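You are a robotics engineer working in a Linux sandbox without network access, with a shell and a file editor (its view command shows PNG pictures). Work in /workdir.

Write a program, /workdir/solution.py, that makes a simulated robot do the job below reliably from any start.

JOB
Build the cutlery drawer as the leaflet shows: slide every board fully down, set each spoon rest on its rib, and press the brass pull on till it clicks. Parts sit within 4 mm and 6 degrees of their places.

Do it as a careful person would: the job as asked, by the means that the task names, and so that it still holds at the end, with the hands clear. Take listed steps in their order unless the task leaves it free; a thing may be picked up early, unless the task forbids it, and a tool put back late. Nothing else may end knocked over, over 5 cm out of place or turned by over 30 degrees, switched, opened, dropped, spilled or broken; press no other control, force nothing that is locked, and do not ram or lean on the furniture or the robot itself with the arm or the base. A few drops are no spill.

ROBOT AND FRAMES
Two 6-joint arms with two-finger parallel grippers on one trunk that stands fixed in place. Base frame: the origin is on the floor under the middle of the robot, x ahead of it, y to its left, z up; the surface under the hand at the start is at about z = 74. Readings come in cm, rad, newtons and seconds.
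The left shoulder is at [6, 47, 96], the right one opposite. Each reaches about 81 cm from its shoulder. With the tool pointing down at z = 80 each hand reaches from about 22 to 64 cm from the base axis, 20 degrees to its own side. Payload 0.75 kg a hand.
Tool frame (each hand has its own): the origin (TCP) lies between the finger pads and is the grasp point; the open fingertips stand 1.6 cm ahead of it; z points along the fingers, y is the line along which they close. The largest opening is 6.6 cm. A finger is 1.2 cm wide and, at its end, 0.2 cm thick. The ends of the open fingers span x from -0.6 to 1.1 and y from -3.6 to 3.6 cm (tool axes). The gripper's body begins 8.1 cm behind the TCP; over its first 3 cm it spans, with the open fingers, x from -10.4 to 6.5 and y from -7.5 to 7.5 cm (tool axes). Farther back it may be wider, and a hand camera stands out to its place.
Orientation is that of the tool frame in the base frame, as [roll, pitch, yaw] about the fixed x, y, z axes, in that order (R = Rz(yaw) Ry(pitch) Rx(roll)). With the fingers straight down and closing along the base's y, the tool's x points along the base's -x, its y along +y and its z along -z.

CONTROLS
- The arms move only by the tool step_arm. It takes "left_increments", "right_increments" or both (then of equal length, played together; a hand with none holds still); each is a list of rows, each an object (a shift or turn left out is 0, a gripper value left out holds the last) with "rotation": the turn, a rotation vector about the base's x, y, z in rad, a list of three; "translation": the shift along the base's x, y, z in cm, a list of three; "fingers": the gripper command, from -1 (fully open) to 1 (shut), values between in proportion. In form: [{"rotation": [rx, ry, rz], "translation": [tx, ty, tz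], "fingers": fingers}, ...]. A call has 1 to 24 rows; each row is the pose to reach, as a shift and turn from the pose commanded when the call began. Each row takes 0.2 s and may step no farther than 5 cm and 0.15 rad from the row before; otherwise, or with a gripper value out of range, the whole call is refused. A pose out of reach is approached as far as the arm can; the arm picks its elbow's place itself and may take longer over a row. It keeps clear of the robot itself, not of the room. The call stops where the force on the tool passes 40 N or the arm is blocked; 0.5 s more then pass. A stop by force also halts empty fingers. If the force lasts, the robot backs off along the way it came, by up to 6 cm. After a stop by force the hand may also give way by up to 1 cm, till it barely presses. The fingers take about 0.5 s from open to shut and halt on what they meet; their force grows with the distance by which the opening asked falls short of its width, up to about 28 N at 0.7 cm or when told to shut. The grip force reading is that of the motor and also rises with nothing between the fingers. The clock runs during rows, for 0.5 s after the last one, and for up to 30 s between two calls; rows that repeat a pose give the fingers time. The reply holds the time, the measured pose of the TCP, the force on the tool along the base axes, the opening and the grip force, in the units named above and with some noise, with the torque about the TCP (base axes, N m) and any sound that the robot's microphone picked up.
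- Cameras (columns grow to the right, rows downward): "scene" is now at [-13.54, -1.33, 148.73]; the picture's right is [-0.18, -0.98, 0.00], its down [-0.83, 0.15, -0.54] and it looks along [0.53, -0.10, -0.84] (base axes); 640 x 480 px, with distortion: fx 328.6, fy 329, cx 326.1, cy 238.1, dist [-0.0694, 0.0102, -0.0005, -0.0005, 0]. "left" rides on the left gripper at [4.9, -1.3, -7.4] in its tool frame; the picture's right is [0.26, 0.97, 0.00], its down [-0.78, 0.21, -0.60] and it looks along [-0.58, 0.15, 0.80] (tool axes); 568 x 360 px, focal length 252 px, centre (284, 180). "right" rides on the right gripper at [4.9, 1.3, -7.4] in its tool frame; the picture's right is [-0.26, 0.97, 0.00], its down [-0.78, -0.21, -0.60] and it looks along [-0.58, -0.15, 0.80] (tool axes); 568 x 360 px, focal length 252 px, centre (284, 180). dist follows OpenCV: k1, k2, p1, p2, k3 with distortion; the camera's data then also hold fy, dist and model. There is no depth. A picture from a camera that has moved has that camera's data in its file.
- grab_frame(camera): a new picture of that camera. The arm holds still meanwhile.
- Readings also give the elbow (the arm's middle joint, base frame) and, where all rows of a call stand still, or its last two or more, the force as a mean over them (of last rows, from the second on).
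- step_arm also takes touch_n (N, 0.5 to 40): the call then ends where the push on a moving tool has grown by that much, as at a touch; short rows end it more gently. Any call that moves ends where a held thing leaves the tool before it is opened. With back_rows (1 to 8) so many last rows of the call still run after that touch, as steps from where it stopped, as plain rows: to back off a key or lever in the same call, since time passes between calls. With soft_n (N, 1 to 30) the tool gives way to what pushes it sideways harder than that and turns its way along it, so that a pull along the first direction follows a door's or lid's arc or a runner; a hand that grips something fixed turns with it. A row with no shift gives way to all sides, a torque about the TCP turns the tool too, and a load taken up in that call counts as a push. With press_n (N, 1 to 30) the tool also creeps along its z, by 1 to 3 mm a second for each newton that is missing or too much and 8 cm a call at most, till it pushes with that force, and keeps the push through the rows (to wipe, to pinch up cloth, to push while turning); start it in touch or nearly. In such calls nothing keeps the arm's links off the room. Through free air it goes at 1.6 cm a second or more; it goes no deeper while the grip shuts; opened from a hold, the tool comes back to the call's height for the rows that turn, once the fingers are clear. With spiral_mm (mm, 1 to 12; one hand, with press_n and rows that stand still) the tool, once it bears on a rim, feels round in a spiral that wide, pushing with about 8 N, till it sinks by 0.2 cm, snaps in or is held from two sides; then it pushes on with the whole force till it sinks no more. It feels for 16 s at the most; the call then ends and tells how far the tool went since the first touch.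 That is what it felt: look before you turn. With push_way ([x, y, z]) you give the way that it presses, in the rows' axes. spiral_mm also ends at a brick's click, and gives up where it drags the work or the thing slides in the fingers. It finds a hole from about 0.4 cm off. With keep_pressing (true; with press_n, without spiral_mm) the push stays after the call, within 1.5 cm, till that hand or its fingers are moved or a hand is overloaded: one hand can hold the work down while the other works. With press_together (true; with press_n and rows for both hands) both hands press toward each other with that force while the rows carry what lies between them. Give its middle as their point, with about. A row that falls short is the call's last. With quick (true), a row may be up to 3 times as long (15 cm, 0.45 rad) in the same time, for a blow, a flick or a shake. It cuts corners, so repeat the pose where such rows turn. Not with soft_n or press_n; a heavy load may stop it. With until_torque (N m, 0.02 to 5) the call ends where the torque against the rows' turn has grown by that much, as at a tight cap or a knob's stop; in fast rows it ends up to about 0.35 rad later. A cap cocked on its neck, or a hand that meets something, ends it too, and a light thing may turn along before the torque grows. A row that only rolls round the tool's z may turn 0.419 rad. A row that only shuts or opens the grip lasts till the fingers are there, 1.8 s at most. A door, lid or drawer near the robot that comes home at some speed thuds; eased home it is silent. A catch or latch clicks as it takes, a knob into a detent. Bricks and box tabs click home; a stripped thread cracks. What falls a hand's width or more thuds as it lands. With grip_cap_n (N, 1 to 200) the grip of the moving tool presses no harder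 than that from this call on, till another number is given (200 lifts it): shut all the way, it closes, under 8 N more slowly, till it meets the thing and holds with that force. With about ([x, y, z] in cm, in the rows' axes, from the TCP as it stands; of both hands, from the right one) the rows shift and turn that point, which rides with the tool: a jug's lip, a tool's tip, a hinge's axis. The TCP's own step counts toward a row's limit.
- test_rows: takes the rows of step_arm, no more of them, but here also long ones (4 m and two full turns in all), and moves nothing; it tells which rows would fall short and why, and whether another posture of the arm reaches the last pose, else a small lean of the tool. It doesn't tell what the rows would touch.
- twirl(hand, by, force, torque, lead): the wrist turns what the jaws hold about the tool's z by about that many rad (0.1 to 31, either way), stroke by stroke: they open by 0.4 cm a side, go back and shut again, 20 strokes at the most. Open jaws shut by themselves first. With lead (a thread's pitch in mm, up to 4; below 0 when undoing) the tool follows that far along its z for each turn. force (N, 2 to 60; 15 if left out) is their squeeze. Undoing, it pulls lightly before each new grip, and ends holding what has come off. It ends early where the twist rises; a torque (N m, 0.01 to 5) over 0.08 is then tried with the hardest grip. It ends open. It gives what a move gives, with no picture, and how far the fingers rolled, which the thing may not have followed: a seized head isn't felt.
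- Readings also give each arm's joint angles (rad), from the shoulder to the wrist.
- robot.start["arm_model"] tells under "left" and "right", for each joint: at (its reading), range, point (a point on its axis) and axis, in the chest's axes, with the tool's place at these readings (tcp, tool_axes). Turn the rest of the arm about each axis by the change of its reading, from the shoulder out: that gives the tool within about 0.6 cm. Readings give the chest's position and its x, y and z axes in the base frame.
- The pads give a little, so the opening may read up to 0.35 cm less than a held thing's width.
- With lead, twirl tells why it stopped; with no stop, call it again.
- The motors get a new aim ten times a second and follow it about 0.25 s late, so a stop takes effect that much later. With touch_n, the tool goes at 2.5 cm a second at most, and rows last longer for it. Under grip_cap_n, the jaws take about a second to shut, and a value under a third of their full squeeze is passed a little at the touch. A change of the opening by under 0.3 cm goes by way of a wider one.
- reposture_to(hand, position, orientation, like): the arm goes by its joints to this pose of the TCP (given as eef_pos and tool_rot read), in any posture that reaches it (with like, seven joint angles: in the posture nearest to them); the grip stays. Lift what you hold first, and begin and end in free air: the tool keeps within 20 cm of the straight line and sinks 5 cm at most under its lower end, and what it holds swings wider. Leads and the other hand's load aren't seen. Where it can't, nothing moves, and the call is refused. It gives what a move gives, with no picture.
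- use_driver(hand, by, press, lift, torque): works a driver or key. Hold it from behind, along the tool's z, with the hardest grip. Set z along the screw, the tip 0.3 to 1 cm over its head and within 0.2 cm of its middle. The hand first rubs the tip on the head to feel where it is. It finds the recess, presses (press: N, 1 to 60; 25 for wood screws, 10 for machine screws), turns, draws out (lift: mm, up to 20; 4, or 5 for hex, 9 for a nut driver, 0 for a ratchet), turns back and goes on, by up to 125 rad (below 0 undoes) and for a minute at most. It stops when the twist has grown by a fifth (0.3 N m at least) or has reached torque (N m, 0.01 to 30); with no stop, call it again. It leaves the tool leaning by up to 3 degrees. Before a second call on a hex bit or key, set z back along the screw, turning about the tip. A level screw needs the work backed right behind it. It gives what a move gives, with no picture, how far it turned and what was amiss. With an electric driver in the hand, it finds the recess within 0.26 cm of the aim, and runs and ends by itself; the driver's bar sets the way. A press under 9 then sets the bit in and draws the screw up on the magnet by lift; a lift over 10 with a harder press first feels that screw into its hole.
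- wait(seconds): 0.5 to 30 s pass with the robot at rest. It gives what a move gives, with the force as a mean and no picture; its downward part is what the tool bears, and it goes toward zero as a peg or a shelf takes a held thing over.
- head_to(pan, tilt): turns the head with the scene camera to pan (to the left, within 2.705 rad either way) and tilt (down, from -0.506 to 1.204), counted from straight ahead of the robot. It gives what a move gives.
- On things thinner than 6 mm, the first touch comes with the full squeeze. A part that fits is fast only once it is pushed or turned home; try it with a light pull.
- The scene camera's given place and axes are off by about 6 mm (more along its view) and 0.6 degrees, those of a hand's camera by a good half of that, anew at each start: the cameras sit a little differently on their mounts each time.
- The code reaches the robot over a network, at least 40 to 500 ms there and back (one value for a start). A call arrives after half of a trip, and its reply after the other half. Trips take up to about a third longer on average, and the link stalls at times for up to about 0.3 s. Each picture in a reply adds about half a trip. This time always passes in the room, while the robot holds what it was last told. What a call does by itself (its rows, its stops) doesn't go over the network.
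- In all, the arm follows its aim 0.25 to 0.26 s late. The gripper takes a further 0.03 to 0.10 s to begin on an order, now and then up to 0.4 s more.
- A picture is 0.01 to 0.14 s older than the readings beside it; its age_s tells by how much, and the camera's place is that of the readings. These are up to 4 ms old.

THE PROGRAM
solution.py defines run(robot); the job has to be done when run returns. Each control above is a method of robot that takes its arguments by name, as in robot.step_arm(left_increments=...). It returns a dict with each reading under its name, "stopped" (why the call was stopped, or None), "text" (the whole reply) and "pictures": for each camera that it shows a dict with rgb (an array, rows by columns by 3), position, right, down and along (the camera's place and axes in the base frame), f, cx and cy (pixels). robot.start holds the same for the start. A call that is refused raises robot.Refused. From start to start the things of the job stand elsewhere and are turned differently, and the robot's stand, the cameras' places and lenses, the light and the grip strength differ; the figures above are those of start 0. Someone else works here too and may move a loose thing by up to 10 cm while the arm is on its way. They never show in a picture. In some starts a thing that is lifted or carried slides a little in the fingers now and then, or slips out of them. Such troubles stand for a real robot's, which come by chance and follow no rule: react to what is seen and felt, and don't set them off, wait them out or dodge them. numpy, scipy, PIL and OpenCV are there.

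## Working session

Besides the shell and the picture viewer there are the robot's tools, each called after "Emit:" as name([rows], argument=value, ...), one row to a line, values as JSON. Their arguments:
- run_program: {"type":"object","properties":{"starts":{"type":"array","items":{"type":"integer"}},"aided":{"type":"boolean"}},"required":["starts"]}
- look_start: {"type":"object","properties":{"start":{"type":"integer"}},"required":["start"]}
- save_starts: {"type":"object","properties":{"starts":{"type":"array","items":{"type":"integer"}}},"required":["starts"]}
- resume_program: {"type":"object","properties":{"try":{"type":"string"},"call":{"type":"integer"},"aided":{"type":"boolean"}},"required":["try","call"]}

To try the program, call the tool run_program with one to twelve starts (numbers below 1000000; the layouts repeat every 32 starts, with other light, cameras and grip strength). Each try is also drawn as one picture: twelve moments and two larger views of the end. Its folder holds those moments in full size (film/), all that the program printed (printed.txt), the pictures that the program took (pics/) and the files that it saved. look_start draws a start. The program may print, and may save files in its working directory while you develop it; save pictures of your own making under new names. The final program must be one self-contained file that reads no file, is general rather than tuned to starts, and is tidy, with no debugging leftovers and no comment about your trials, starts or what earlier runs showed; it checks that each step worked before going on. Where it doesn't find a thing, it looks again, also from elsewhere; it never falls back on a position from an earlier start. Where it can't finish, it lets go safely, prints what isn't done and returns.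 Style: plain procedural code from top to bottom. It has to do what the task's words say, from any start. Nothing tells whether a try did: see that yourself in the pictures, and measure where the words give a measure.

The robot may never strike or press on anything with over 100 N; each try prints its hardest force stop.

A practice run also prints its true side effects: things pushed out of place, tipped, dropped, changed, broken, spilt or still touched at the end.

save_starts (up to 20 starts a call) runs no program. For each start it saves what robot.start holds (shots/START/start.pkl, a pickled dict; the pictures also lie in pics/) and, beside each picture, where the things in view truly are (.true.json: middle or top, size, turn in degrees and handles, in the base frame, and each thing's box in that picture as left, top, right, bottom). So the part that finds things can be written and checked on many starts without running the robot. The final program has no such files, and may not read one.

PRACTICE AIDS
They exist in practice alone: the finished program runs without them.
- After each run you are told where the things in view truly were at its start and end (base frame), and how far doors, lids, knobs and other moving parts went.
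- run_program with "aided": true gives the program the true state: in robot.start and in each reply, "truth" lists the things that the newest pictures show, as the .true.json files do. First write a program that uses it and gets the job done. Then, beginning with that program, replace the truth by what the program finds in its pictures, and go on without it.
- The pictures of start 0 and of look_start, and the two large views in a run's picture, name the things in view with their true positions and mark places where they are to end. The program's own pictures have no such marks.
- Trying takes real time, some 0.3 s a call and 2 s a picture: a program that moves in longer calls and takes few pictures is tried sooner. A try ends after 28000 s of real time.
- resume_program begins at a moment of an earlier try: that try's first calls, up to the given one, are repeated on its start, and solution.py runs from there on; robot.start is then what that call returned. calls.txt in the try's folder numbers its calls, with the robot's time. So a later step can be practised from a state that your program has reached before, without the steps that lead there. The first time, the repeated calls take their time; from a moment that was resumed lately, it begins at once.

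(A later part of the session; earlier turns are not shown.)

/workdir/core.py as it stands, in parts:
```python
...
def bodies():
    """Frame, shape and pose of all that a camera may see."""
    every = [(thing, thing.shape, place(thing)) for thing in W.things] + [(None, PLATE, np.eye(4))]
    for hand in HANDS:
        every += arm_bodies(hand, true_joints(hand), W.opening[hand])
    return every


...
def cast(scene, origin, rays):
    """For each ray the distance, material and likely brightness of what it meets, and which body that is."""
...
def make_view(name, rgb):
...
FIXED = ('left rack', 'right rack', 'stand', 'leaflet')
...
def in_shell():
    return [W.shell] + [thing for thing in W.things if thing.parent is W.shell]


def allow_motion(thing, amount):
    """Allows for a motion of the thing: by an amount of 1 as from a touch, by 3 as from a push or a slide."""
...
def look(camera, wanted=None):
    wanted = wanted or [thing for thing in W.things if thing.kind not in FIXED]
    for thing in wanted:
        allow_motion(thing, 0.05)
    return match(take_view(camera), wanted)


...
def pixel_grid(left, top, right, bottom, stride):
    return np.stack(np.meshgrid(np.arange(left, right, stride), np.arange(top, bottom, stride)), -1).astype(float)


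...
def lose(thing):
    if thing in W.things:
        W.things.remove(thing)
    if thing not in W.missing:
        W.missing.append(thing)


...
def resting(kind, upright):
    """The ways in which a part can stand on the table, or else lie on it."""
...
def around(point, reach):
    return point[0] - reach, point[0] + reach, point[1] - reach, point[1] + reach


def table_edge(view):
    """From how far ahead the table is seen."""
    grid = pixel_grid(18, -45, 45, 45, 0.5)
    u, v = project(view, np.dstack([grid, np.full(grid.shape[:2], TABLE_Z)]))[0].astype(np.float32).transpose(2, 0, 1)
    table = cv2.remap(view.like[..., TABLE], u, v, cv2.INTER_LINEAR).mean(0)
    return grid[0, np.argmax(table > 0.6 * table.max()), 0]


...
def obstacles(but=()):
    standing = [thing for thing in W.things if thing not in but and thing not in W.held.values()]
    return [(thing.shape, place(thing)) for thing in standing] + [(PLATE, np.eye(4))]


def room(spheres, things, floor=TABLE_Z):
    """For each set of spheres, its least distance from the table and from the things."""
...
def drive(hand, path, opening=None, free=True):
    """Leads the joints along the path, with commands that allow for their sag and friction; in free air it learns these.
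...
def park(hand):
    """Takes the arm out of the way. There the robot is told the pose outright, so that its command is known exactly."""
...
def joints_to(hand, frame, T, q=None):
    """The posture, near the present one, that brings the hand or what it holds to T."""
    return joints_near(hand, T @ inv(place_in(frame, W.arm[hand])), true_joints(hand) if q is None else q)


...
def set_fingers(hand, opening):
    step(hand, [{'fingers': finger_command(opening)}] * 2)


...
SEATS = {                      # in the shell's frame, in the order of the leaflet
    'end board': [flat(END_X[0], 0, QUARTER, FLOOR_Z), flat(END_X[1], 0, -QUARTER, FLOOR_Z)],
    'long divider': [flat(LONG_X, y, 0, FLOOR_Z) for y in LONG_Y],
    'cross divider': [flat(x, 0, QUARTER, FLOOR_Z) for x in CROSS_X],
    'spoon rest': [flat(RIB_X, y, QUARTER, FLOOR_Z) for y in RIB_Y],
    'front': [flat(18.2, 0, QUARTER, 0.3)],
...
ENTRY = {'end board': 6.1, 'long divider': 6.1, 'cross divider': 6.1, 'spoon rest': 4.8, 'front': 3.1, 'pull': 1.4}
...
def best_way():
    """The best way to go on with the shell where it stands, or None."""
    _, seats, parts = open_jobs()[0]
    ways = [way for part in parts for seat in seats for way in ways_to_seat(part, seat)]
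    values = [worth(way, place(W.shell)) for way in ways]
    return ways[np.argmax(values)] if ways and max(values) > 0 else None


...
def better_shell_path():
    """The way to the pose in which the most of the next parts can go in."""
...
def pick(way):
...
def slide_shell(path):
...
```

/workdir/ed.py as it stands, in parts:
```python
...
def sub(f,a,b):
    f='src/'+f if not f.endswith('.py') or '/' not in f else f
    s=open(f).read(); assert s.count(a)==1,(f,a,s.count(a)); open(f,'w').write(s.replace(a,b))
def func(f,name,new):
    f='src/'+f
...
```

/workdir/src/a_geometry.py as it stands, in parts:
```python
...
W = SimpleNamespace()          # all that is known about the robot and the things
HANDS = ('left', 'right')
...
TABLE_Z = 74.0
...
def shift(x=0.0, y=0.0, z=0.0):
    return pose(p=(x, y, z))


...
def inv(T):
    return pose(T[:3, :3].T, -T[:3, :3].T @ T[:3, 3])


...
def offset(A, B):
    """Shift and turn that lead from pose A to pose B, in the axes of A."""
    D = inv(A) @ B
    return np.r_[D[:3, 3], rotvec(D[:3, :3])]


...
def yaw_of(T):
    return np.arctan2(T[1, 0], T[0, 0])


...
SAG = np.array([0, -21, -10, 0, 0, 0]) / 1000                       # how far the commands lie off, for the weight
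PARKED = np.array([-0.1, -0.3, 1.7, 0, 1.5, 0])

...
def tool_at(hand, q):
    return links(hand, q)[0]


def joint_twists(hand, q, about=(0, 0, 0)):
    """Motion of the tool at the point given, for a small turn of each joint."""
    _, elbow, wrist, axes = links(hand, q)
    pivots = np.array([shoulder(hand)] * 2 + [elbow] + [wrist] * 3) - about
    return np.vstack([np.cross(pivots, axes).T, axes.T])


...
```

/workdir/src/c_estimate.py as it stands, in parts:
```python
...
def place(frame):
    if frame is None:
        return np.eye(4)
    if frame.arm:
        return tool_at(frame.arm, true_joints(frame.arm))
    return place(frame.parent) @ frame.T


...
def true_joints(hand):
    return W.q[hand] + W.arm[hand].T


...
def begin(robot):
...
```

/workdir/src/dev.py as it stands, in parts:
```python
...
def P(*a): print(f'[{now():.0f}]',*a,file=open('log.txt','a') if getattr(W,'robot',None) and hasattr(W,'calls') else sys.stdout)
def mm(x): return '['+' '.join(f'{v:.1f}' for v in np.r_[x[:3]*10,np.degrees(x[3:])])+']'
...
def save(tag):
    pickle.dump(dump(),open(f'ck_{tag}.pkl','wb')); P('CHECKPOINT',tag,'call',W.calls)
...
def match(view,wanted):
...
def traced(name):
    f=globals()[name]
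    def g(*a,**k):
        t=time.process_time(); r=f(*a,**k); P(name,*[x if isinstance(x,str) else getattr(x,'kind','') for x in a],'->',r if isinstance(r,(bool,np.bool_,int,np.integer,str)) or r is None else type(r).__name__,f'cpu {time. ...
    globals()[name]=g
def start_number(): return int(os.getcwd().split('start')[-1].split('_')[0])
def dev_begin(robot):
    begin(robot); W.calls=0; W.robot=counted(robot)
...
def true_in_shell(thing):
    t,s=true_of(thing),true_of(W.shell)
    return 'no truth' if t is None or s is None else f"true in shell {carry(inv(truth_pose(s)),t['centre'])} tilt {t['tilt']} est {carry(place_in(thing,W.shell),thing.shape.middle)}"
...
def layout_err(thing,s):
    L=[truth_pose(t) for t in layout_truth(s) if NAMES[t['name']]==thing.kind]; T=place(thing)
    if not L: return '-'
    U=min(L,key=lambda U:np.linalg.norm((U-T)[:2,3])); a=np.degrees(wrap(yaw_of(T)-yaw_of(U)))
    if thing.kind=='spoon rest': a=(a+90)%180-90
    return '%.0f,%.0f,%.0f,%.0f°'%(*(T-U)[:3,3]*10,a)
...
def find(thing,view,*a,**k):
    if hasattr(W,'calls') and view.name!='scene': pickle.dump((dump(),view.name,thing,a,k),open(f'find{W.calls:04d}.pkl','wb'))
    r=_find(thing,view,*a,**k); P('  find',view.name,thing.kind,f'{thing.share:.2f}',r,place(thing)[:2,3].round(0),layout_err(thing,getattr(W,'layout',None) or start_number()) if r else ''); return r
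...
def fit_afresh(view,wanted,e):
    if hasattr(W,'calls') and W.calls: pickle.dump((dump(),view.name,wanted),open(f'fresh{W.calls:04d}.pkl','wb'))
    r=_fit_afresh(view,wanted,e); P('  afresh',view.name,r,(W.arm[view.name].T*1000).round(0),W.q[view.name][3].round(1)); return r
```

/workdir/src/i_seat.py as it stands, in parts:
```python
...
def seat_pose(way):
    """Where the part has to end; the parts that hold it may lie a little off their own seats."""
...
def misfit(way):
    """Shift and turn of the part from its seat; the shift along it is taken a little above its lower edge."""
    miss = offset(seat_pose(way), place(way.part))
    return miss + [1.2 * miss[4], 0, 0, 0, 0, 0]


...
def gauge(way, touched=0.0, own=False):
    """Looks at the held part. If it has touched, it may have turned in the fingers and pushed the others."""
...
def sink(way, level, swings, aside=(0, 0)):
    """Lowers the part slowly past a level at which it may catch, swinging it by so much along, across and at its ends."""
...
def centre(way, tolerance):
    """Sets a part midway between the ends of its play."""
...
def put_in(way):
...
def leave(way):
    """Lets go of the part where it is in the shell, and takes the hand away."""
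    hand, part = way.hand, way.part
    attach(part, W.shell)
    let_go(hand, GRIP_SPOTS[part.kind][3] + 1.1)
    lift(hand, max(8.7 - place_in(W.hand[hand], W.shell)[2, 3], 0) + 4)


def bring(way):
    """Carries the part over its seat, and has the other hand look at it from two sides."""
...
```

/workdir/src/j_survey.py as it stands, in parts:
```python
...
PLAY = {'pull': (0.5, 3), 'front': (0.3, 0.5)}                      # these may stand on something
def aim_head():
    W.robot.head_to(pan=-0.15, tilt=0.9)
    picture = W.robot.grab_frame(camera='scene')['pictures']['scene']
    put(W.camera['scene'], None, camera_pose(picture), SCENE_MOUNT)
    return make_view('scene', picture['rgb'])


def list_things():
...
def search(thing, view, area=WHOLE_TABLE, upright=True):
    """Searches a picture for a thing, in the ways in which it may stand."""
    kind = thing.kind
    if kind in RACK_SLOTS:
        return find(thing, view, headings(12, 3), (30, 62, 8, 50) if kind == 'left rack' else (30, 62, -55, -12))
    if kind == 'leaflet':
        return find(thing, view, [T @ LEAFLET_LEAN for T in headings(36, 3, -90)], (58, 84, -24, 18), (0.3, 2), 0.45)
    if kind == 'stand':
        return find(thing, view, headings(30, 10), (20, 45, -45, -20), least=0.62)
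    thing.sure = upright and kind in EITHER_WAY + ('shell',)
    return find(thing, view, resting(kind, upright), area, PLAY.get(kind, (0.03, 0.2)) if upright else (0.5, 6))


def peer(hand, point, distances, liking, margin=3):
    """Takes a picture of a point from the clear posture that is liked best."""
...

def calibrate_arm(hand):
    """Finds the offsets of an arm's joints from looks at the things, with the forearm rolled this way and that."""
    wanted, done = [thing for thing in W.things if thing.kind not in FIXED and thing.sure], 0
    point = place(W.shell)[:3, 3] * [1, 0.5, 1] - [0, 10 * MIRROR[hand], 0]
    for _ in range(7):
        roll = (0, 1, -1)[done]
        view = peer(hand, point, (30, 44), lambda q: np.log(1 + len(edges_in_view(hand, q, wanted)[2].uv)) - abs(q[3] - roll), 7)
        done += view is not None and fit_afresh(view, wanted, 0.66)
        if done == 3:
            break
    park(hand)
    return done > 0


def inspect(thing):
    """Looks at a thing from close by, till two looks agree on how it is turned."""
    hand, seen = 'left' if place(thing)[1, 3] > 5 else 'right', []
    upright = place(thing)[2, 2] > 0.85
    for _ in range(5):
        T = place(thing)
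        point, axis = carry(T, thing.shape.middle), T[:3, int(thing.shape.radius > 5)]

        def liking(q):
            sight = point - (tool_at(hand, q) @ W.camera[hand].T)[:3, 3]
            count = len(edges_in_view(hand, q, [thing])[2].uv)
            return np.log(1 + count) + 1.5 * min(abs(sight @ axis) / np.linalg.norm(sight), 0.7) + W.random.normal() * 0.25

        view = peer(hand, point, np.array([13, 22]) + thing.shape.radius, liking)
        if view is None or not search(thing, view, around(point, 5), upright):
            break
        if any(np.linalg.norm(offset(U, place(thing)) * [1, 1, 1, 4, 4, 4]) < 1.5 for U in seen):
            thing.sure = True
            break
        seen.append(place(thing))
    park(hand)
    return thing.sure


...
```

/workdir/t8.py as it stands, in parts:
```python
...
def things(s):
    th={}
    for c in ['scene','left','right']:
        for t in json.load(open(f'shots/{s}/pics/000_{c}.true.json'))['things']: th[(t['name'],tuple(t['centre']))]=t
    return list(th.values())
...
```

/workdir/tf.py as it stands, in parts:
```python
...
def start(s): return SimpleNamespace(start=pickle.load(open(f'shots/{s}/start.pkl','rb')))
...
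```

```bash
cd /workdir && cat src/h_skills.py src/i_seat.py
```

```text
# ------------------------------------------------------------------ taking hold

def lift(hand, height, opening=None):
    """Raises the hand straight up as far as the arm allows, and from the shoulder beyond that."""
    top = place(W.arm[hand])[2, 3] + height
    for _ in range(3):
        T = place(W.arm[hand])
        rise = top - T[2, 3]
        if rise < 1.2:
            break
        straight = max([z for z in np.linspace(0, rise, 8) if joints_for(hand, shift(z=z) @ T)[1] > -0.3], default=0)
        path = line(hand, W.arm[hand], shift(z=straight) @ T, 1.0)
        drive(hand, path + [raised(path[-1], z / 50) for z in np.arange(1, rise - straight + 0.5)], opening)


def let_go(hand, opening):
    set_fingers(hand, opening)
    W.held[hand] = None
    fade(W.hand[hand], np.eye(4), 0.5, SLACK)


def grasp(hand, thing, grip):
    """Brings the fingers round the thing, by sight, and shuts them. Tells whether they hold it."""
    (width, opening), expected = GRIP_SPOTS[thing.kind][3:], place(thing)
    over = thing.shape.high[2] - grip[2, 3] + 2.4
    if not travel(hand, above(hand, expected @ grip, over + 3), opening):
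        return False
    if abs(W.opening[hand] - opening) > 0.3:
        set_fingers(hand, opening)
    for height in (over, 0):
        look(hand)
        if not is_seen(thing) or np.linalg.norm(offset(expected, place(thing)) * [1, 1, 1, 8, 8, 8]) > 3:
            lift(hand, 3)
            return False
        T = shift(z=height) @ place(thing) @ grip
        glide(hand, W.hand[hand], T)
        settle(hand, W.hand[hand], T, spread((0.25, 0.15, 0.25), (1.5, 2, 1.2)), 2)
    set_fingers(hand, 0)
    if abs(W.opening[hand] + 0.12 - width) < 0.3:
        return True
    let_go(hand, opening)
    lift(hand, over + 2)
    return False


def holds(hand):
    return abs(W.opening[hand] + 0.12 - GRIP_SPOTS[W.held[hand].kind][3]) < 0.3


def pick(way):
    hand, part = way.hand, way.part
    if not grasp(hand, part, way.grip):
        return False
    attach(part, W.hand[hand])
    W.held[hand] = part
    lift(hand, 5)
    loosen(part, spread((0.12, 0.4, 0.12), (4, 2, 3)), way.grip)
    constrain(part, W.hand[hand], inv(way.grip), spread((3, 0.1, 3), (1, 30, 0.6)))
    look(hand)
    return holds(hand)


# ------------------------------------------------------------------ sliding the shell

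def drag(hand, path):
    """Leads the gripped shell along the path by sight. Returns the step of the path that it has come to."""
    shell, at, stalled, lead = W.shell, 0, 0, np.zeros(2)
    grip = place_in(W.hand[hand], shell)
    while stalled < 3:
        before, tool = place(shell), place(W.hand[hand])
        T = path[min(at + 2, len(path) - 1)] @ grip
        T[:3, :3] = rot_z(np.clip(wrap(yaw_of(tool @ inv(grip)) - yaw_of(before)), -0.3, 0.3)) @ T[:3, :3]
        T[:2, 3] += lead + np.clip(tool - before @ grip, -1, 1)[:2, 3]
        if joints_for(hand, T)[1] < -0.2 or not glide(hand, W.hand[hand], T, 0.8, free=False):
            break
        lead = np.clip(0.7 * (T - place(W.hand[hand]))[:2, 3], -2.5, 2.5)
        carried = place(W.hand[hand]) @ inv(tool) @ before
        shell.T = flat(*carried[:2, 3], yaw_of(carried), before[2, 3])
        loosen(shell, spread((0.6, 0.6, 0.02), (0.1, 0.1, 3.5)), upright=True)
        look('scene', in_shell())
        look(hand, in_shell())
        misses = [np.linalg.norm(offset(place(shell), T) * [1, 1, 0, 0, 0, 14]) for T in path[at:at + 4]]
        at, stalled = at + np.argmin(misses), 0 if np.argmin(misses) else stalled + 1
        if at == len(path) - 1 or W.opening[hand] < 0.6:
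            break
    glide(hand, W.hand[hand], place(W.hand[hand]), free=False)
    return at


def slide_shell(path):
    for _ in range(5):
        hold = hold_on_shell(path) if len(path) > 1 else None
        if hold is None:
            return
        hand, grip, last = hold
        park(OTHER[hand])
        if not grasp(hand, W.shell, grip):
            return
        path = path[drag(hand, path[:last + 1]):]
        let_go(hand, GRIP_SPOTS['shell'][4])
        lift(hand, 5)
        allow_motion(W.shell, 0.5)
        look(hand, in_shell())
        path[0] = place(W.shell)
        if len(path) < 3:
            return
# ------------------------------------------------------------------ leading a part to its seat

GUIDES = {'long divider': 'end board', 'cross divider': 'long divider', 'spoon rest': 'long divider'}


def seated(kind):
    return [thing for thing in W.things if thing.kind == kind and thing.seat is not None]


def seat_pose(way):
    """Where the part has to end; the parts that hold it may lie a little off their own seats."""
    kind, goal = way.part.kind, way.goal.copy()
    if kind == 'pull':
        return place(seated('front')[0]) @ inv(SEATS['front'][0]) @ goal
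    if kind in GUIDES:
        guides, marks = seated(GUIDES[kind]), [(-9, 0, 3), (9, 0, 3)]
        points = np.vstack([carry(guide.T, marks) for guide in guides])
        meant = np.vstack([carry(SEATS[guide.kind][guide.seat], marks) for guide in guides])
        slope, aside = np.polyfit(meant[:, 0], (points - meant)[:, 1], 1)
        goal[1, 3] += (aside + slope * goal[0, 3]) * min((10.7 - abs(goal[1, 3])) / 5.2, 1)
        goal = goal @ pose(rot_z(slope * (kind == 'long divider')))
    return place(W.shell) @ goal


def standoff(way):
    """How far along and across the part comes down beside its seat, so as to pass the tabs or a wall."""
    if way.part.kind == 'spoon rest' and abs(way.goal[1, 3]) > LONG_Y[2]:
        return -0.45 * np.sign(way.goal[1, 3] * way.goal[1, 0]), 0
    return 0, -0.7 * (way.part.kind == 'front')


def misfit(way):
    """Shift and turn of the part from its seat; the shift along it is taken a little above its lower edge."""
    miss = offset(seat_pose(way), place(way.part))
    return miss + [1.2 * miss[4], 0, 0, 0, 0, 0]


def end_heights(way):
    half = way.part.shape.high[0]
    return carry(inv(seat_pose(way)) @ place(way.part), [(-half, 0, 0), (half, 0, 0)])[:, 2]


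def gauge(way, touched=0.0, own=False):
    """Looks at the held part. If it has touched, it may have turned in the fingers and pushed the others."""
    allow_motion(way.part, touched)
    for thing in in_shell():
        allow_motion(thing, touched * (0.1 if thing is W.shell else 0.3))
    for camera in (way.hand, OTHER[way.hand])[1 - own:]:
        look(camera, [way.part] + in_shell())


def trim(way, moves, free=False):
    """Moves the part through rows of (along, across, up, turn). Sideways only the wrist moves: the big joints stick."""
    hand, T, q = way.hand, place(way.part), true_joints(way.hand)
    J = np.kron(np.eye(2), rot_z(-yaw_of(T))) @ joint_twists(hand, q, carry(T, (0, 0, 1.2)))
    joints, moves = np.zeros((4, 6)), np.array(moves)
    joints[[0, 1, 3], 3:] = np.linalg.inv(J[[0, 1, 5], 3:]).T
    drop = min(moves[:, 2].min(), -0.3)
    joints[2] = (joints_to(hand, way.part, shift(z=drop) @ T) - q) / drop
    return drive(hand, q + moves @ joints, free=free)


def ramp(move, count):
    return np.outer(np.arange(1, count + 1) / count, move)


def wave(count, period):
    return np.sin(2 * np.pi * np.arange(1, count + 1) / period)


def lower(way, height, stride=0.4, free=False, aside=(0, 0)):
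    """Takes the part squarely to this height over its seat."""
    glide(way.hand, way.part, seat_pose(way) @ shift(*aside, height), stride, free=free)


def hover(way, height, aside):
    """Brings the part, from above, squarely to this height over its seat."""
    for _ in range(3):
        miss = misfit(way) - [*aside, height, 0, 0, 0]
        if (np.abs(miss) < spread((0.35, 0.35, 0.45), (1.5, min(8 / way.part.shape.high[0], 1.5), 3))).all():
            break
        if miss[2] < 0.6:
            lower(way, height + 0.9, 0.4, True, aside)
        lower(way, height, 0.25, True, aside)
        gauge(way)


def sink(way, level, swings, aside=(0, 0)):
    """Lowers the part slowly past a level at which it may catch, swinging it by so much along, across and at its ends."""
    top, (along, across, ends), count = min(level + 0.3, misfit(way)[2]), swings, 36
    start = np.r_[aside, top, 0] - misfit(way)[[0, 1, 2, 5]]
    rows = start + np.c_[along * wave(count, 18), across * wave(count, 12), np.linspace(0, level - 0.45 - top, count),
                         ends / way.part.shape.high[0] * wave(count, 12)]
    trim(way, np.vstack([ramp(start, int(abs(start[2]) / 0.2) + 2), rows, rows[-1] + ramp([0, 0, -0.45, 0], 4)]))
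    gauge(way, 1)
    return end_heights(way).max() < level - 0.45


def centre(way, tolerance):
    """Sets a part midway between the ends of its play."""
    for _ in range(5):
        miss = misfit(way)[0]
        if abs(miss) < tolerance:
            break
        trim(way, ramp([-miss, 0, 0, 0], 2))
        gauge(way, 0.2)


def withdraw(way, height):
    """Takes the part up to this height over its seat for another try."""
    glide(way.hand, way.part, shift(z=height - end_heights(way).min()) @ place(way.part), 0.4)
    gauge(way, 0.7)


# ------------------------------------------------------------------ putting each kind of part in

def enter(way, level, aside):
    """Lowers both ends of a board past the mouths of their grooves."""
    half = way.part.shape.high[0]
    sink(way, level, (0, 0, 0.25), aside)
    for _ in range(3):
        heights, miss = end_heights(way) - level, misfit(way)
        side = np.sign(heights[0] - heights[1])
        astray = miss[1] + side * half * miss[5]
        if heights.max() < -0.5 or heights.min() > -0.35 or heights.min() < -0.2 * half or abs(astray) > 0.3:
            break
        swing = 0.15 / half * wave(24, 12) - miss[5] / 2
        pushed = ramp([0.15 * side - miss[0], -astray / 2, 0, 0], 6)[np.arange(24).clip(0, 5)]
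        trim(way, pushed + np.c_[np.linspace(0, 0.1 * side, 24), -side * half * swing, np.linspace(0, -0.4, 24), swing])
        gauge(way, 1)
    return end_heights(way).max() < level - 0.5


def slide_down(way, height):
    """Takes a board that has entered its grooves down to this height. Tells whether it has come there."""
    lower(way, min(end_heights(way).min() - 0.3, ENTRY[way.part.kind] - 2), 0.25)
    gauge(way, 0.7)
    if end_heights(way).max() > ENTRY[way.part.kind] - 1.1:
        return False
    lower(way, height)
    gauge(way, 0.5, own=True)
    return end_heights(way).max() < height + 0.7 and abs(misfit(way)[1]) < 0.35


def put_board(way, aside):
    if not enter(way, ENTRY[way.part.kind], aside) or not slide_down(way, 0.55):
        return False
    centre(way, 0.035 if way.part.kind == 'long divider' else 0.07)
    trim(way, ramp([0, 0, -misfit(way)[2], 0], 4))
    return True


def put_cross(way, aside):
    """Into the grooves of the walls, then into the slots of the long dividers, then with its own slots over these."""
    if not enter(way, ENTRY[way.part.kind], aside):
        return False
    for level in (4.8, 2.4):
        for _ in range(2):
            if end_heights(way).min() > level + 0.9:
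                lower(way, level + 0.5, 0.3)
            if end_heights(way).max() < level - 0.45 or sink(way, level, (0.2, 0.1, 0.05)):
                break
        else:
            return False
    lower(way, -0.2, 0.3)
    gauge(way, 0.5)
    return end_heights(way).max() < 0.5


def put_rest(way, aside):
    """In between the long dividers, then over its rib."""
    if not sink(way, ENTRY['spoon rest'], (0.15, 0, 0), aside):
        return False
    lower(way, 1.4, 0.3)
    watch(OTHER[way.hand], way.part)
    gauge(way, 0.5, own=True)
    for attempt in range(4):
        if misfit(way)[2] > 2.5:
            break
        sink(way, 0.6, (0, 0.12, 0), aside * attempt)
        if misfit(way)[2] < 0.25:
            return True
        withdraw(way, 1.6)
    return False


def put_front(way, aside):
    """With its channels against the ends of the walls, then down over the tabs."""
    trim(way, ramp([aside[0], 0.1, 0, 0] - misfit(way)[[0, 1, 2, 5]] * [1, 1, 0, 1], 6))
    gauge(way, 0.3)
    if not sink(way, ENTRY['front'], (0.15, 0, 0), aside + [0, 0.1]):
        return False
    if abs(misfit(way)[1]) + abs(misfit(way)[5]) * 11 > 0.35:
        return False
    lower(way, -0.2, 0.25)
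    gauge(way, 0.5, own=True)
    return end_heights(way).max() < 0.4


def put_pull(way, aside):
    """Its legs over the front's edge, as far as a light push takes them."""
    sink(way, ENTRY['pull'], (0, 0.1, 0), aside)
    if misfit(way)[2] > ENTRY['pull'] - 0.15 or abs(misfit(way)[1]) > 0.15:
        return False
    centre(way, 0.04)
    return True


PUT = {'end board': put_board, 'long divider': put_board, 'cross divider': put_cross, 'spoon rest': put_rest,
       'front': put_front, 'pull': put_pull}


def put_in(way):
    level = ENTRY[way.part.kind]
    for attempt in range(8):
        hover(way, level + 1, standoff(way))
        if PUT[way.part.kind](way, W.random.normal(size=2) * 0.04 * min(attempt, 3)):
            return True
        withdraw(way, level + 1.8)
        if attempt % 2:
            watch(OTHER[way.hand], way.part, anew=True)
            gauge(way)
    return False


def leave(way):
    """Lets go of the part where it is in the shell, and takes the hand away."""
    hand, part = way.hand, way.part
    attach(part, W.shell)
    let_go(hand, GRIP_SPOTS[part.kind][3] + 1.1)
    lift(hand, max(8.7 - place_in(W.hand[hand], W.shell)[2, 3], 0) + 4)


def bring(way):
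    """Carries the part over its seat, and has the other hand look at it from two sides."""
    hand, part, level = way.hand, way.part, ENTRY[way.part.kind]
    T = seat_pose(way) @ shift(*standoff(way), level + 1) @ inv(part.T)
    if not travel(hand, above(hand, T, max(3.5, 9.5 - level - way.goal[2, 3]))):
        return False
    allow_motion(part, 1.2)
    for attempt in range(3):
        watch(OTHER[hand], part, attempt > 0)
        gauge(way)
        if not holds(hand) or (part.share or 0) > FOUND + 0.08:
            break
    if not holds(hand) or not is_seen(part):
        return False
    lower(way, level + 1.1, 0.4, True, standoff(way))
    watch(OTHER[hand], part, True)
    gauge(way, own=True)
    return True
```

```bash
cd /workdir && cat src/dev.py exp.py ed.py sh.sh lk.py
```

```text
# ================================================================== DEV
import pickle, time, json, os, sys, traceback
np.set_printoptions(precision=2,suppress=True,linewidth=170)
def overlay(view,wanted=None,scale=2,gap=3):
    view.T=place(W.camera[view.name]); im=cv2.resize(np.clip(view.image[:,:,::-1],0,255).astype(np.uint8),None,fx=scale,fy=scale,interpolation=cv2.INTER_CUBIC)
    S=edge_samples(view,bodies(),wanted or (W.things+([W.hand[view.name]] if view.name in HANDS else [])),gap)
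    if len(S.uv):
        ok=attraction(*edge_profiles(view,S,3),1.3)[0][:,6]>0.25
        for (u,v),o in zip(S.uv,ok): cv2.circle(im,(int(round(((u+.5)*scale-.5)*16)),int(round(((v+.5)*scale-.5)*16))),9,(0,255,0) if o else (0,0,255),-1,cv2.LINE_AA,4)
    return im
NAMES={'drawer shell':'shell','grooved end board':'end board','long divider':'long divider','cross divider':'cross divider','spoon rest':'spoon rest','drawer front':'front','edge pull':'pull','drawer leaflet':'leaflet'}
def truth_pose(t):
    k=NAMES[t['name']]; yaw=np.radians(t['yaw']); sh=SHAPES[k]; c=t['centre']
    if k in('end board','cross divider','spoon rest','front','pull'): yaw+=np.pi/2
    if k=='leaflet': return pose(rot_z(yaw)@LEAFLET_LEAN[:3,:3],c)@shift(z=-14.85)
    return pose(rot_z(yaw),c)@shift(*-sh.middle)
def layout_truth(s):
    th={}
    for c in ['scene','left','right']:
        for t in json.load(open(f'/workdir/shots/{s%32}/pics/000_{c}.true.json'))['things']: th[(t['name'],tuple(t['centre']))]=t
    return [t for t in th.values() if t['name'] in NAMES]
def add_thing(kind,parent,T,sigma):
    t=new_thing(kind); put(t,parent,T,sigma,upright=True); W.things.append(t); return t
def things_from_truth(s):
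    T=layout_truth(s); x=[t for t in T if t['name']=='long divider'][0]['centre'][0]
    for t in T: add_thing(NAMES[t['name']],None,truth_pose(t),spread((.3,.3,.03),(.3,.3,1.5)))
    for k,p in (('left rack',(x,28.5)),('right rack',(x+3,-34.2)),('stand',(x-14,-32.2))): add_thing(k,None,flat(*p,0),spread((.3,.3,.03),(.1,.1,1)))
    W.shell=[t for t in W.things if t.kind=='shell'][0]; W.table_edge=x-20
def now(): return W.reply['time_s']
def P(*a): print(f'[{now():.0f}]',*a,file=open('log.txt','a') if getattr(W,'robot',None) and hasattr(W,'calls') else sys.stdout)
def mm(x): return '['+' '.join(f'{v:.1f}' for v in np.r_[x[:3]*10,np.degrees(x[3:])])+']'
def dump():
    d={k:v for k,v in vars(W).items() if k not in('robot','reply')}; d['reply']={k:v for k,v in W.reply.items() if k not in('pictures',)}; return d
def save(tag):
    pickle.dump(dump(),open(f'ck_{tag}.pkl','wb')); P('CHECKPOINT',tag,'call',W.calls)
def load(f,robot=None):
    vars(W).clear(); vars(W).update(pickle.load(open(f,'rb'))); W.robot=robot and counted(robot)
    for t in W.things: t.shape=SHAPES[t.kind]
def counted(robot):
    def wrap_(name):
        def f(**k):
            r=getattr(robot,name)(**k); W.calls+=1
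            if 'truth' in r and r['truth']: W.truth=r['truth']['things'] if isinstance(r['truth'],dict) else r['truth']
            if name=='grab_frame': W.rgb=r['pictures'][k['camera']]['rgb']
            if name=='step_arm' and (r['stopped'] or 'out of reach' in r['text']): P('STOP',r['stopped'],[l for l in r['text'].split('\n') if 'reach' in l])
            if name!='grab_frame' and any(w in r['text'].lower() for w in('click','thud','sound','crack')): P('SOUND',[l for l in r['text'].split('\n') if any(w in l.lower() for w in('click','thud','sound','crack'))],[k for k in r if 'sound' in k])
            return r
        return f
    return SimpleNamespace(start=robot.start,Refused=robot.Refused,**{n:wrap_(n) for n in('step_arm','grab_frame','head_to','wait','test_rows','reposture_to')})
SHORT={'shell':'S','end board':'E','long divider':'L','cross divider':'C','spoon rest':'r','front':'F','pull':'P'}
_match=match
def match(view,wanted):
    if hasattr(W,'calls'):
        d=dump(); d['things_wanted']=wanted; d['camera_name']=view.name
        for t in W.things: t.shape=None
        pickle.dump(d,open(f'look{W.calls:04d}.pkl','wb'))
        for t in W.things: t.shape=SHAPES[t.kind]
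    lost=_match(view,wanted)
    if hasattr(W,'calls'):
        P(f'  look#{W.calls}',view.name,' '.join(f'{SHORT.get(t.kind,t.kind)}{t.share*100:.0f}' for t in wanted if t.share is not None),f's{getattr(view,"surprise",0):.1f} m{view.mean*100:.0f}','' if lost else 'REJECT')
    return lost
def relook(f):
    load(f); return make_view(W.camera_name,W.rgb),W.things_wanted
def true_of(thing):
    c=carry(place(thing),thing.shape.middle); L=[t for t in getattr(W,'truth',[]) if NAMES.get(t['name'])==thing.kind]
    return min(L,key=lambda t:np.linalg.norm(c-t['centre'])) if L else None
def true_err(thing):
    t=true_of(thing)
    return 'no truth' if t is None else f"err {(carry(place(thing),thing.shape.middle)-t['centre'])*10} yaw {np.degrees(wrap(yaw_of(place(thing))-yaw_of(truth_pose(t)))):.1f} tilt {t['tilt']}"
def traced(name):
    f=globals()[name]
    def g(*a,**k):
        t=time.process_time(); r=f(*a,**k); P(name,*[x if isinstance(x,str) else getattr(x,'kind','') for x in a],'->',r if isinstance(r,(bool,np.bool_,int,np.integer,str)) or r is None else type(r).__name__,f'cpu {time.process_time()-t:.1f}'); return r
    globals()[name]=g
def start_number(): return int(os.getcwd().split('start')[-1].split('_')[0])
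def dev_begin(robot):
    begin(robot); W.calls=0; W.robot=counted(robot)
def state(tag,way):
    part=way.part; h=part.shape.high[0]; e=(carry(inv(seat_pose(way))@place(part),[(-h,0,0),(h,0,0)])-[(-h,0,0),(h,0,0)])*10
    o=offset(inv(way.grip),place_in(part,W.hand[way.hand]))
    P(tag,f'x {misfit(way)[0]*10:.1f} y {e[0,1]:.1f} {e[1,1]:.1f} z {e[0,2]:.1f} {e[1,2]:.1f} roll {np.degrees(misfit(way)[3]):.1f} inhand {np.degrees(o[4]):.1f} sh {part.share or 0:.2f}',W.reply[way.hand+'_force'])
_gauge=gauge
def gauge(way,*a,**k):
    _gauge(way,*a,**k); state(' '+sys._getframe(1).f_code.co_name+'<'+sys._getframe(2).f_code.co_name[:9],way)
def true_in_shell(thing):
    t,s=true_of(thing),true_of(W.shell)
    return 'no truth' if t is None or s is None else f"true in shell {carry(inv(truth_pose(s)),t['centre'])} tilt {t['tilt']} est {carry(place_in(thing,W.shell),thing.shape.middle)}"
for n in ('pick','slide_shell','better_shell_path','bring','enter','put_in','leave'): traced(n)
def layout_err(thing,s):
    L=[truth_pose(t) for t in layout_truth(s) if NAMES[t['name']]==thing.kind]; T=place(thing)
    if not L: return '-'
    U=min(L,key=lambda U:np.linalg.norm((U-T)[:2,3])); a=np.degrees(wrap(yaw_of(T)-yaw_of(U)))
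    if thing.kind=='spoon rest': a=(a+90)%180-90
    return '%.0f,%.0f,%.0f,%.0f°'%(*(T-U)[:3,3]*10,a)
_find=find
def find(thing,view,*a,**k):
    if hasattr(W,'calls') and view.name!='scene': pickle.dump((dump(),view.name,thing,a,k),open(f'find{W.calls:04d}.pkl','wb'))
    r=_find(thing,view,*a,**k); P('  find',view.name,thing.kind,f'{thing.share:.2f}',r,place(thing)[:2,3].round(0),layout_err(thing,getattr(W,'layout',None) or start_number()) if r else ''); return r
_fit_afresh=fit_afresh
def fit_afresh(view,wanted,e):
    if hasattr(W,'calls') and W.calls: pickle.dump((dump(),view.name,wanted),open(f'fresh{W.calls:04d}.pkl','wb'))
    r=_fit_afresh(view,wanted,e); P('  afresh',view.name,r,(W.arm[view.name].T*1000).round(0),W.q[view.name][3].round(1)); return r
def parts(n0,n1):
    t0=time.time()
    for n in range(n0,n1):
        for h in HANDS: park(h)
        look('scene')
        way=None if n in (0,5) else best_way()
        for _ in range(4):
            if way: break
            path=better_shell_path()
            if path is None: P('NO PATH'); return
            slide_shell(path); P('SHELL',place(W.shell)[:2,3],np.degrees(yaw_of(place(W.shell))),'goal',path[-1][:2,3],np.degrees(yaw_of(path[-1])))
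            way=best_way()
        P('WAY',way.part.kind,way.hand,way.seat,way.grip[:3,2:].T.ravel(),'real',int(time.time()-t0)); W.way=way
        if not (pick(way) and bring(way)): return
        save(f'{n}b')
        if not put_in(way): return
        save(f'{n}c')
        leave(way); part=way.part; part.seat=way.seat; part.home=inv(place(W.shell))@seat_pose(way)
        allow_motion(part,1)
        set_fingers(way.hand,6.6)
        for c in HANDS: look(c,in_shell())
        P('DONE',mm(misfit(way)),true_in_shell(part)); save(str(n))
def run(robot):
    dev_begin(robot)
    if start_number()//32==1:
        for k in ('end board','long divider','cross divider','spoon rest'): del SEATS[k]
        parts(11,13)
    else: parts(0,13)
import re
def sub(f,a,b):
    f='src/'+f if not f.endswith('.py') or '/' not in f else f
    s=open(f).read(); assert s.count(a)==1,(f,a,s.count(a)); open(f,'w').write(s.replace(a,b))
def func(f,name,new):
    f='src/'+f
    s=open(f).read(); i=re.search(r'^def '+name+r'\(',s,re.M).start(); j=re.search(r'\n\n\n|\Z',s[i:]).start()+i
    open(f,'w').write(s[:i]+new.strip('\n')+(s[j:] or '\n\n\n'))
#!/bin/sh
# sh.sh run [from to]: compact log
grep -v "look#\|CHECKP" /workdir/runs/$1*/log.txt -h | awk -F'[][]' -v a=${2:-0} -v b=${3:-99999} '$2>=a && $2<=b' | sed 's/ \[[-0-9., ]*\]$//; s/roll/r/; s/inhand/ih/; s/ cpu.*//; s/  */ /g' | cut -c1-140
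from tf import *
# usage: lk.py run:call[:raw] ... ; shows fits
ims=[];lab=[]; sc=float(os.environ.get('S',1.3))
for a in sys.argv[1:]:
    p=a.split(':'); import glob; v,w=relook(glob.glob(f'runs/{p[0]}*/look{int(p[1]):04d}.pkl')[0]) if '_' in p[0] else relook(glob.glob(f'runs/{p[0]}_*/look{int(p[1]):04d}.pkl')[0])
    if 'pre' not in p: so._match(v,w)
    im=overlay(v,w,sc,5) if 'raw' not in p else cv2.resize(v.image[:,:,::-1].clip(0,255).astype(np.uint8),None,fx=sc,fy=sc,interpolation=cv2.INTER_CUBIC)
    ims.append(im); lab.append(a+' '+' '.join(f'{SHORT[t.kind]}{t.share*100:.0f}' for t in w if t.share is not None))
mont(ims,'v/a.png',int(os.environ.get('C',2)),labels=lab)
```

```bash
cd /workdir
cat > e1.py <<'E'
from ed import *
func('i_seat.py','put_pull','''
def press(hand, point, depth, force):
    """Pushes straight down on a point and eases off again. Each joint is commanded on by as much as it gives."""
    q, T = true_joints(hand), place(W.hand[hand])
    give = -force * joint_twists(hand, q, point)[2] / STIFFNESS
    drive(hand, np.linspace(q, joints_to(hand, W.hand[hand], shift(z=-depth) @ T) + give, 9)[1:], free=False)
    eased = true_joints(hand)
    drive(hand, np.linspace(eased + give, eased, 5)[1:], free=False)


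def put_pull(way, aside):
    """Its legs over the front's edge, then pressed on ever harder till it clicks."""
    sink(way, ENTRY['pull'], (0, 0.1, 0), aside)
    if misfit(way)[2] > ENTRY['pull'] - 0.15 or abs(misfit(way)[1]) > 0.15:
        return False
    clicks = W.clicks
    for force in (8, 14, 20, 28):
        centre(way, 0.04)
        press(way.hand, place(way.part)[:3, 3], misfit(way)[2], force)
        gauge(way, 0.6, own=True)
        if W.clicks > clicks:
            return True
    return False
''')
sub('a_geometry.py',"PARKED =","STIFFNESS = np.array([40, 150, 130, 25, 100, 15]) * 100            # N cm for a rad\nPARKED =")
sub('j_survey.py',"    return find(thing, view, resting(kind, upright), area, PLAY.get(kind, (0.03, 0.2)) if upright else (0.5, 6))",
"    play = PLAY.get(kind, (0.03, 0.2)) if upright else (0.5, 6)\n    return find(thing, view, resting(kind, upright), area, play, 0.5 if kind == 'shell' else 0.6)")
func('j_survey.py','survey','''
def in_sight(eye, points):
    far = np.linalg.norm(points - eye, axis=1)
    return cast(bodies(), eye, (points - eye) / far[:, None])[0] > far


def hunt(thing):
    """Searches for a missing part with the hands' cameras, first of all where the head can't see."""
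    points = np.pad(pixel_grid(W.table_edge - 2, -66, 72, 44, 2).reshape(-1, 2), ((0, 0), (0, 1)), constant_values=TABLE_Z + 1)
    points = points[room(np.pad(points, ((0, 0), (0, 1)))[:, None], obstacles(), 0) > 1]
    chance = np.where(in_sight(place(W.camera['scene'])[:3, 3], points), 0.05, 1) * np.where(points[:, 1] < -8, 1, 0.2)
    near = cdist(points, points, 'chebyshev') < 11
    for _ in range(8):
        best = np.argmax(near @ chance)
        hand, spot = 'left' if points[best, 1] > 5 else 'right', np.flatnonzero(near[best])

        def shown(q):
            return in_sight((tool_at(hand, q) @ W.camera[hand].T)[:3, 3], points[spot])

        view = peer(hand, points[best], (26, 36), lambda q: shown(q) @ chance[spot])
        chance[spot] *= np.where(shown(true_joints(hand)), 0.05, 0.5)
        if view is not None:
            match(view, parts_and_shell())
            if any(search(thing, view, around(points[best], 12), upright) and inspect(thing) for upright in (True, False)):
                return True
    return False


def parts_and_shell():
    return [thing for thing in W.things if thing.kind not in FIXED]


def survey():
    """Finds all the things and the errors of both arms. Tells whether the work can begin."""
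    for hand in HANDS:
        fit_afresh(make_view(hand, W.robot.start['pictures'][hand]['rgb']), [W.hand[hand]], 0.78)
    for hand in HANDS:
        park(hand)
    view = aim_head()
    W.table_edge = table_edge(view)
    list_things()
    for thing in list(W.missing):
        search(thing, view)
    if W.shell not in W.things or not all([calibrate_arm(hand) for hand in HANDS]):
        return False
    for thing in list(W.things):
        if not thing.sure:
            inspect(thing)
    for thing in list(W.missing):
        if thing.kind in SEATS:
            hunt(thing)
    return True
''')
sub('j_survey.py',"    park(hand)\n    return thing.sure","    if not thing.sure:\n        lose(thing)\n    return thing.sure")
sub('j_survey.py',"    upright = place(thing)[2, 2] > 0.85\n","    upright = place(thing)[2, 2] > 0.85\n")
sub('j_survey.py',"""        if view is None or not search(thing, view, around(point, 5), upright):
            break
        if any(np.linalg.norm(offset(U, place(thing)) * [1, 1, 1, 4, 4, 4]) < 1.5 for U in seen):
            thing.sure = True
            break
        seen.append(place(thing))
""","""        thing.sure = False
        if view is None:
            break
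        match(view, [other for other in parts_and_shell() if other.sure] + [W.hand[hand]] * 0)
        if not search(thing, view, around(point, 5), upright):
            break
        if thing.sure or any(np.linalg.norm(offset(U, place(thing)) * [1, 1, 1, 4, 4, 4]) < 1.5 for U in seen):
            thing.sure = True
            break
        seen.append(place(thing))
""".replace(" + [W.hand[hand]] * 0",""))
E
python e1.py
cat > exp.py <<'E'
def report():
    s=start_number()
    for t in W.things:
        if t.kind in ('shell','front','pull','spoon rest') or t is W.things[2]: P('  ',t.kind,layout_err(t,s),t.sure)
    P('missing',[t.kind for t in W.missing],'edge',W.table_edge,'offs',[(W.arm[h].T*1000).round(0) for h in HANDS])
for n in ('inspect','hunt','calibrate_arm','press'): traced(n)
def parts(n0,n1):
    t0=time.time()
    for n in range(n0,n1):
        for h in HANDS: park(h)
        look('scene')
        way=None if n in (0,5) else best_way()
        for _ in range(4):
            if way: break
            path=better_shell_path()
            if path is None: P('NO PATH'); return
            slide_shell(path); P('SHELL',place(W.shell)[:2,3],np.degrees(yaw_of(place(W.shell))),'goal',path[-1][:2,3],np.degrees(yaw_of(path[-1])))
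            way=best_way()
        P('WAY',way.part.kind,way.hand,way.seat,way.grip[:3,2:].T.ravel(),'real',int(time.time()-t0)); W.way=way
        if not (pick(way) and bring(way)): return
        save(f'{n}b')
        if not put_in(way): return
        save(f'{n}c')
        leave(way); part=way.part; part.seat=way.seat; part.home=inv(place(W.shell))@seat_pose(way)
        allow_motion(part,1)
        set_fingers(way.hand,6.6)
        for c in HANDS: look(c,in_shell())
        P('DONE',mm(misfit(way)),true_in_shell(part)); save(str(n))
def run(robot):
    dev_begin(robot)
    ok=survey(); report(); save('s')
    if ok and start_number()//32==1:
        for k in ('end board','long divider','cross divider','spoon rest'): del SEATS[k]
        parts(11,13)
E
./mk.sh && python -c "import solution"
```

```text
(no output)
```

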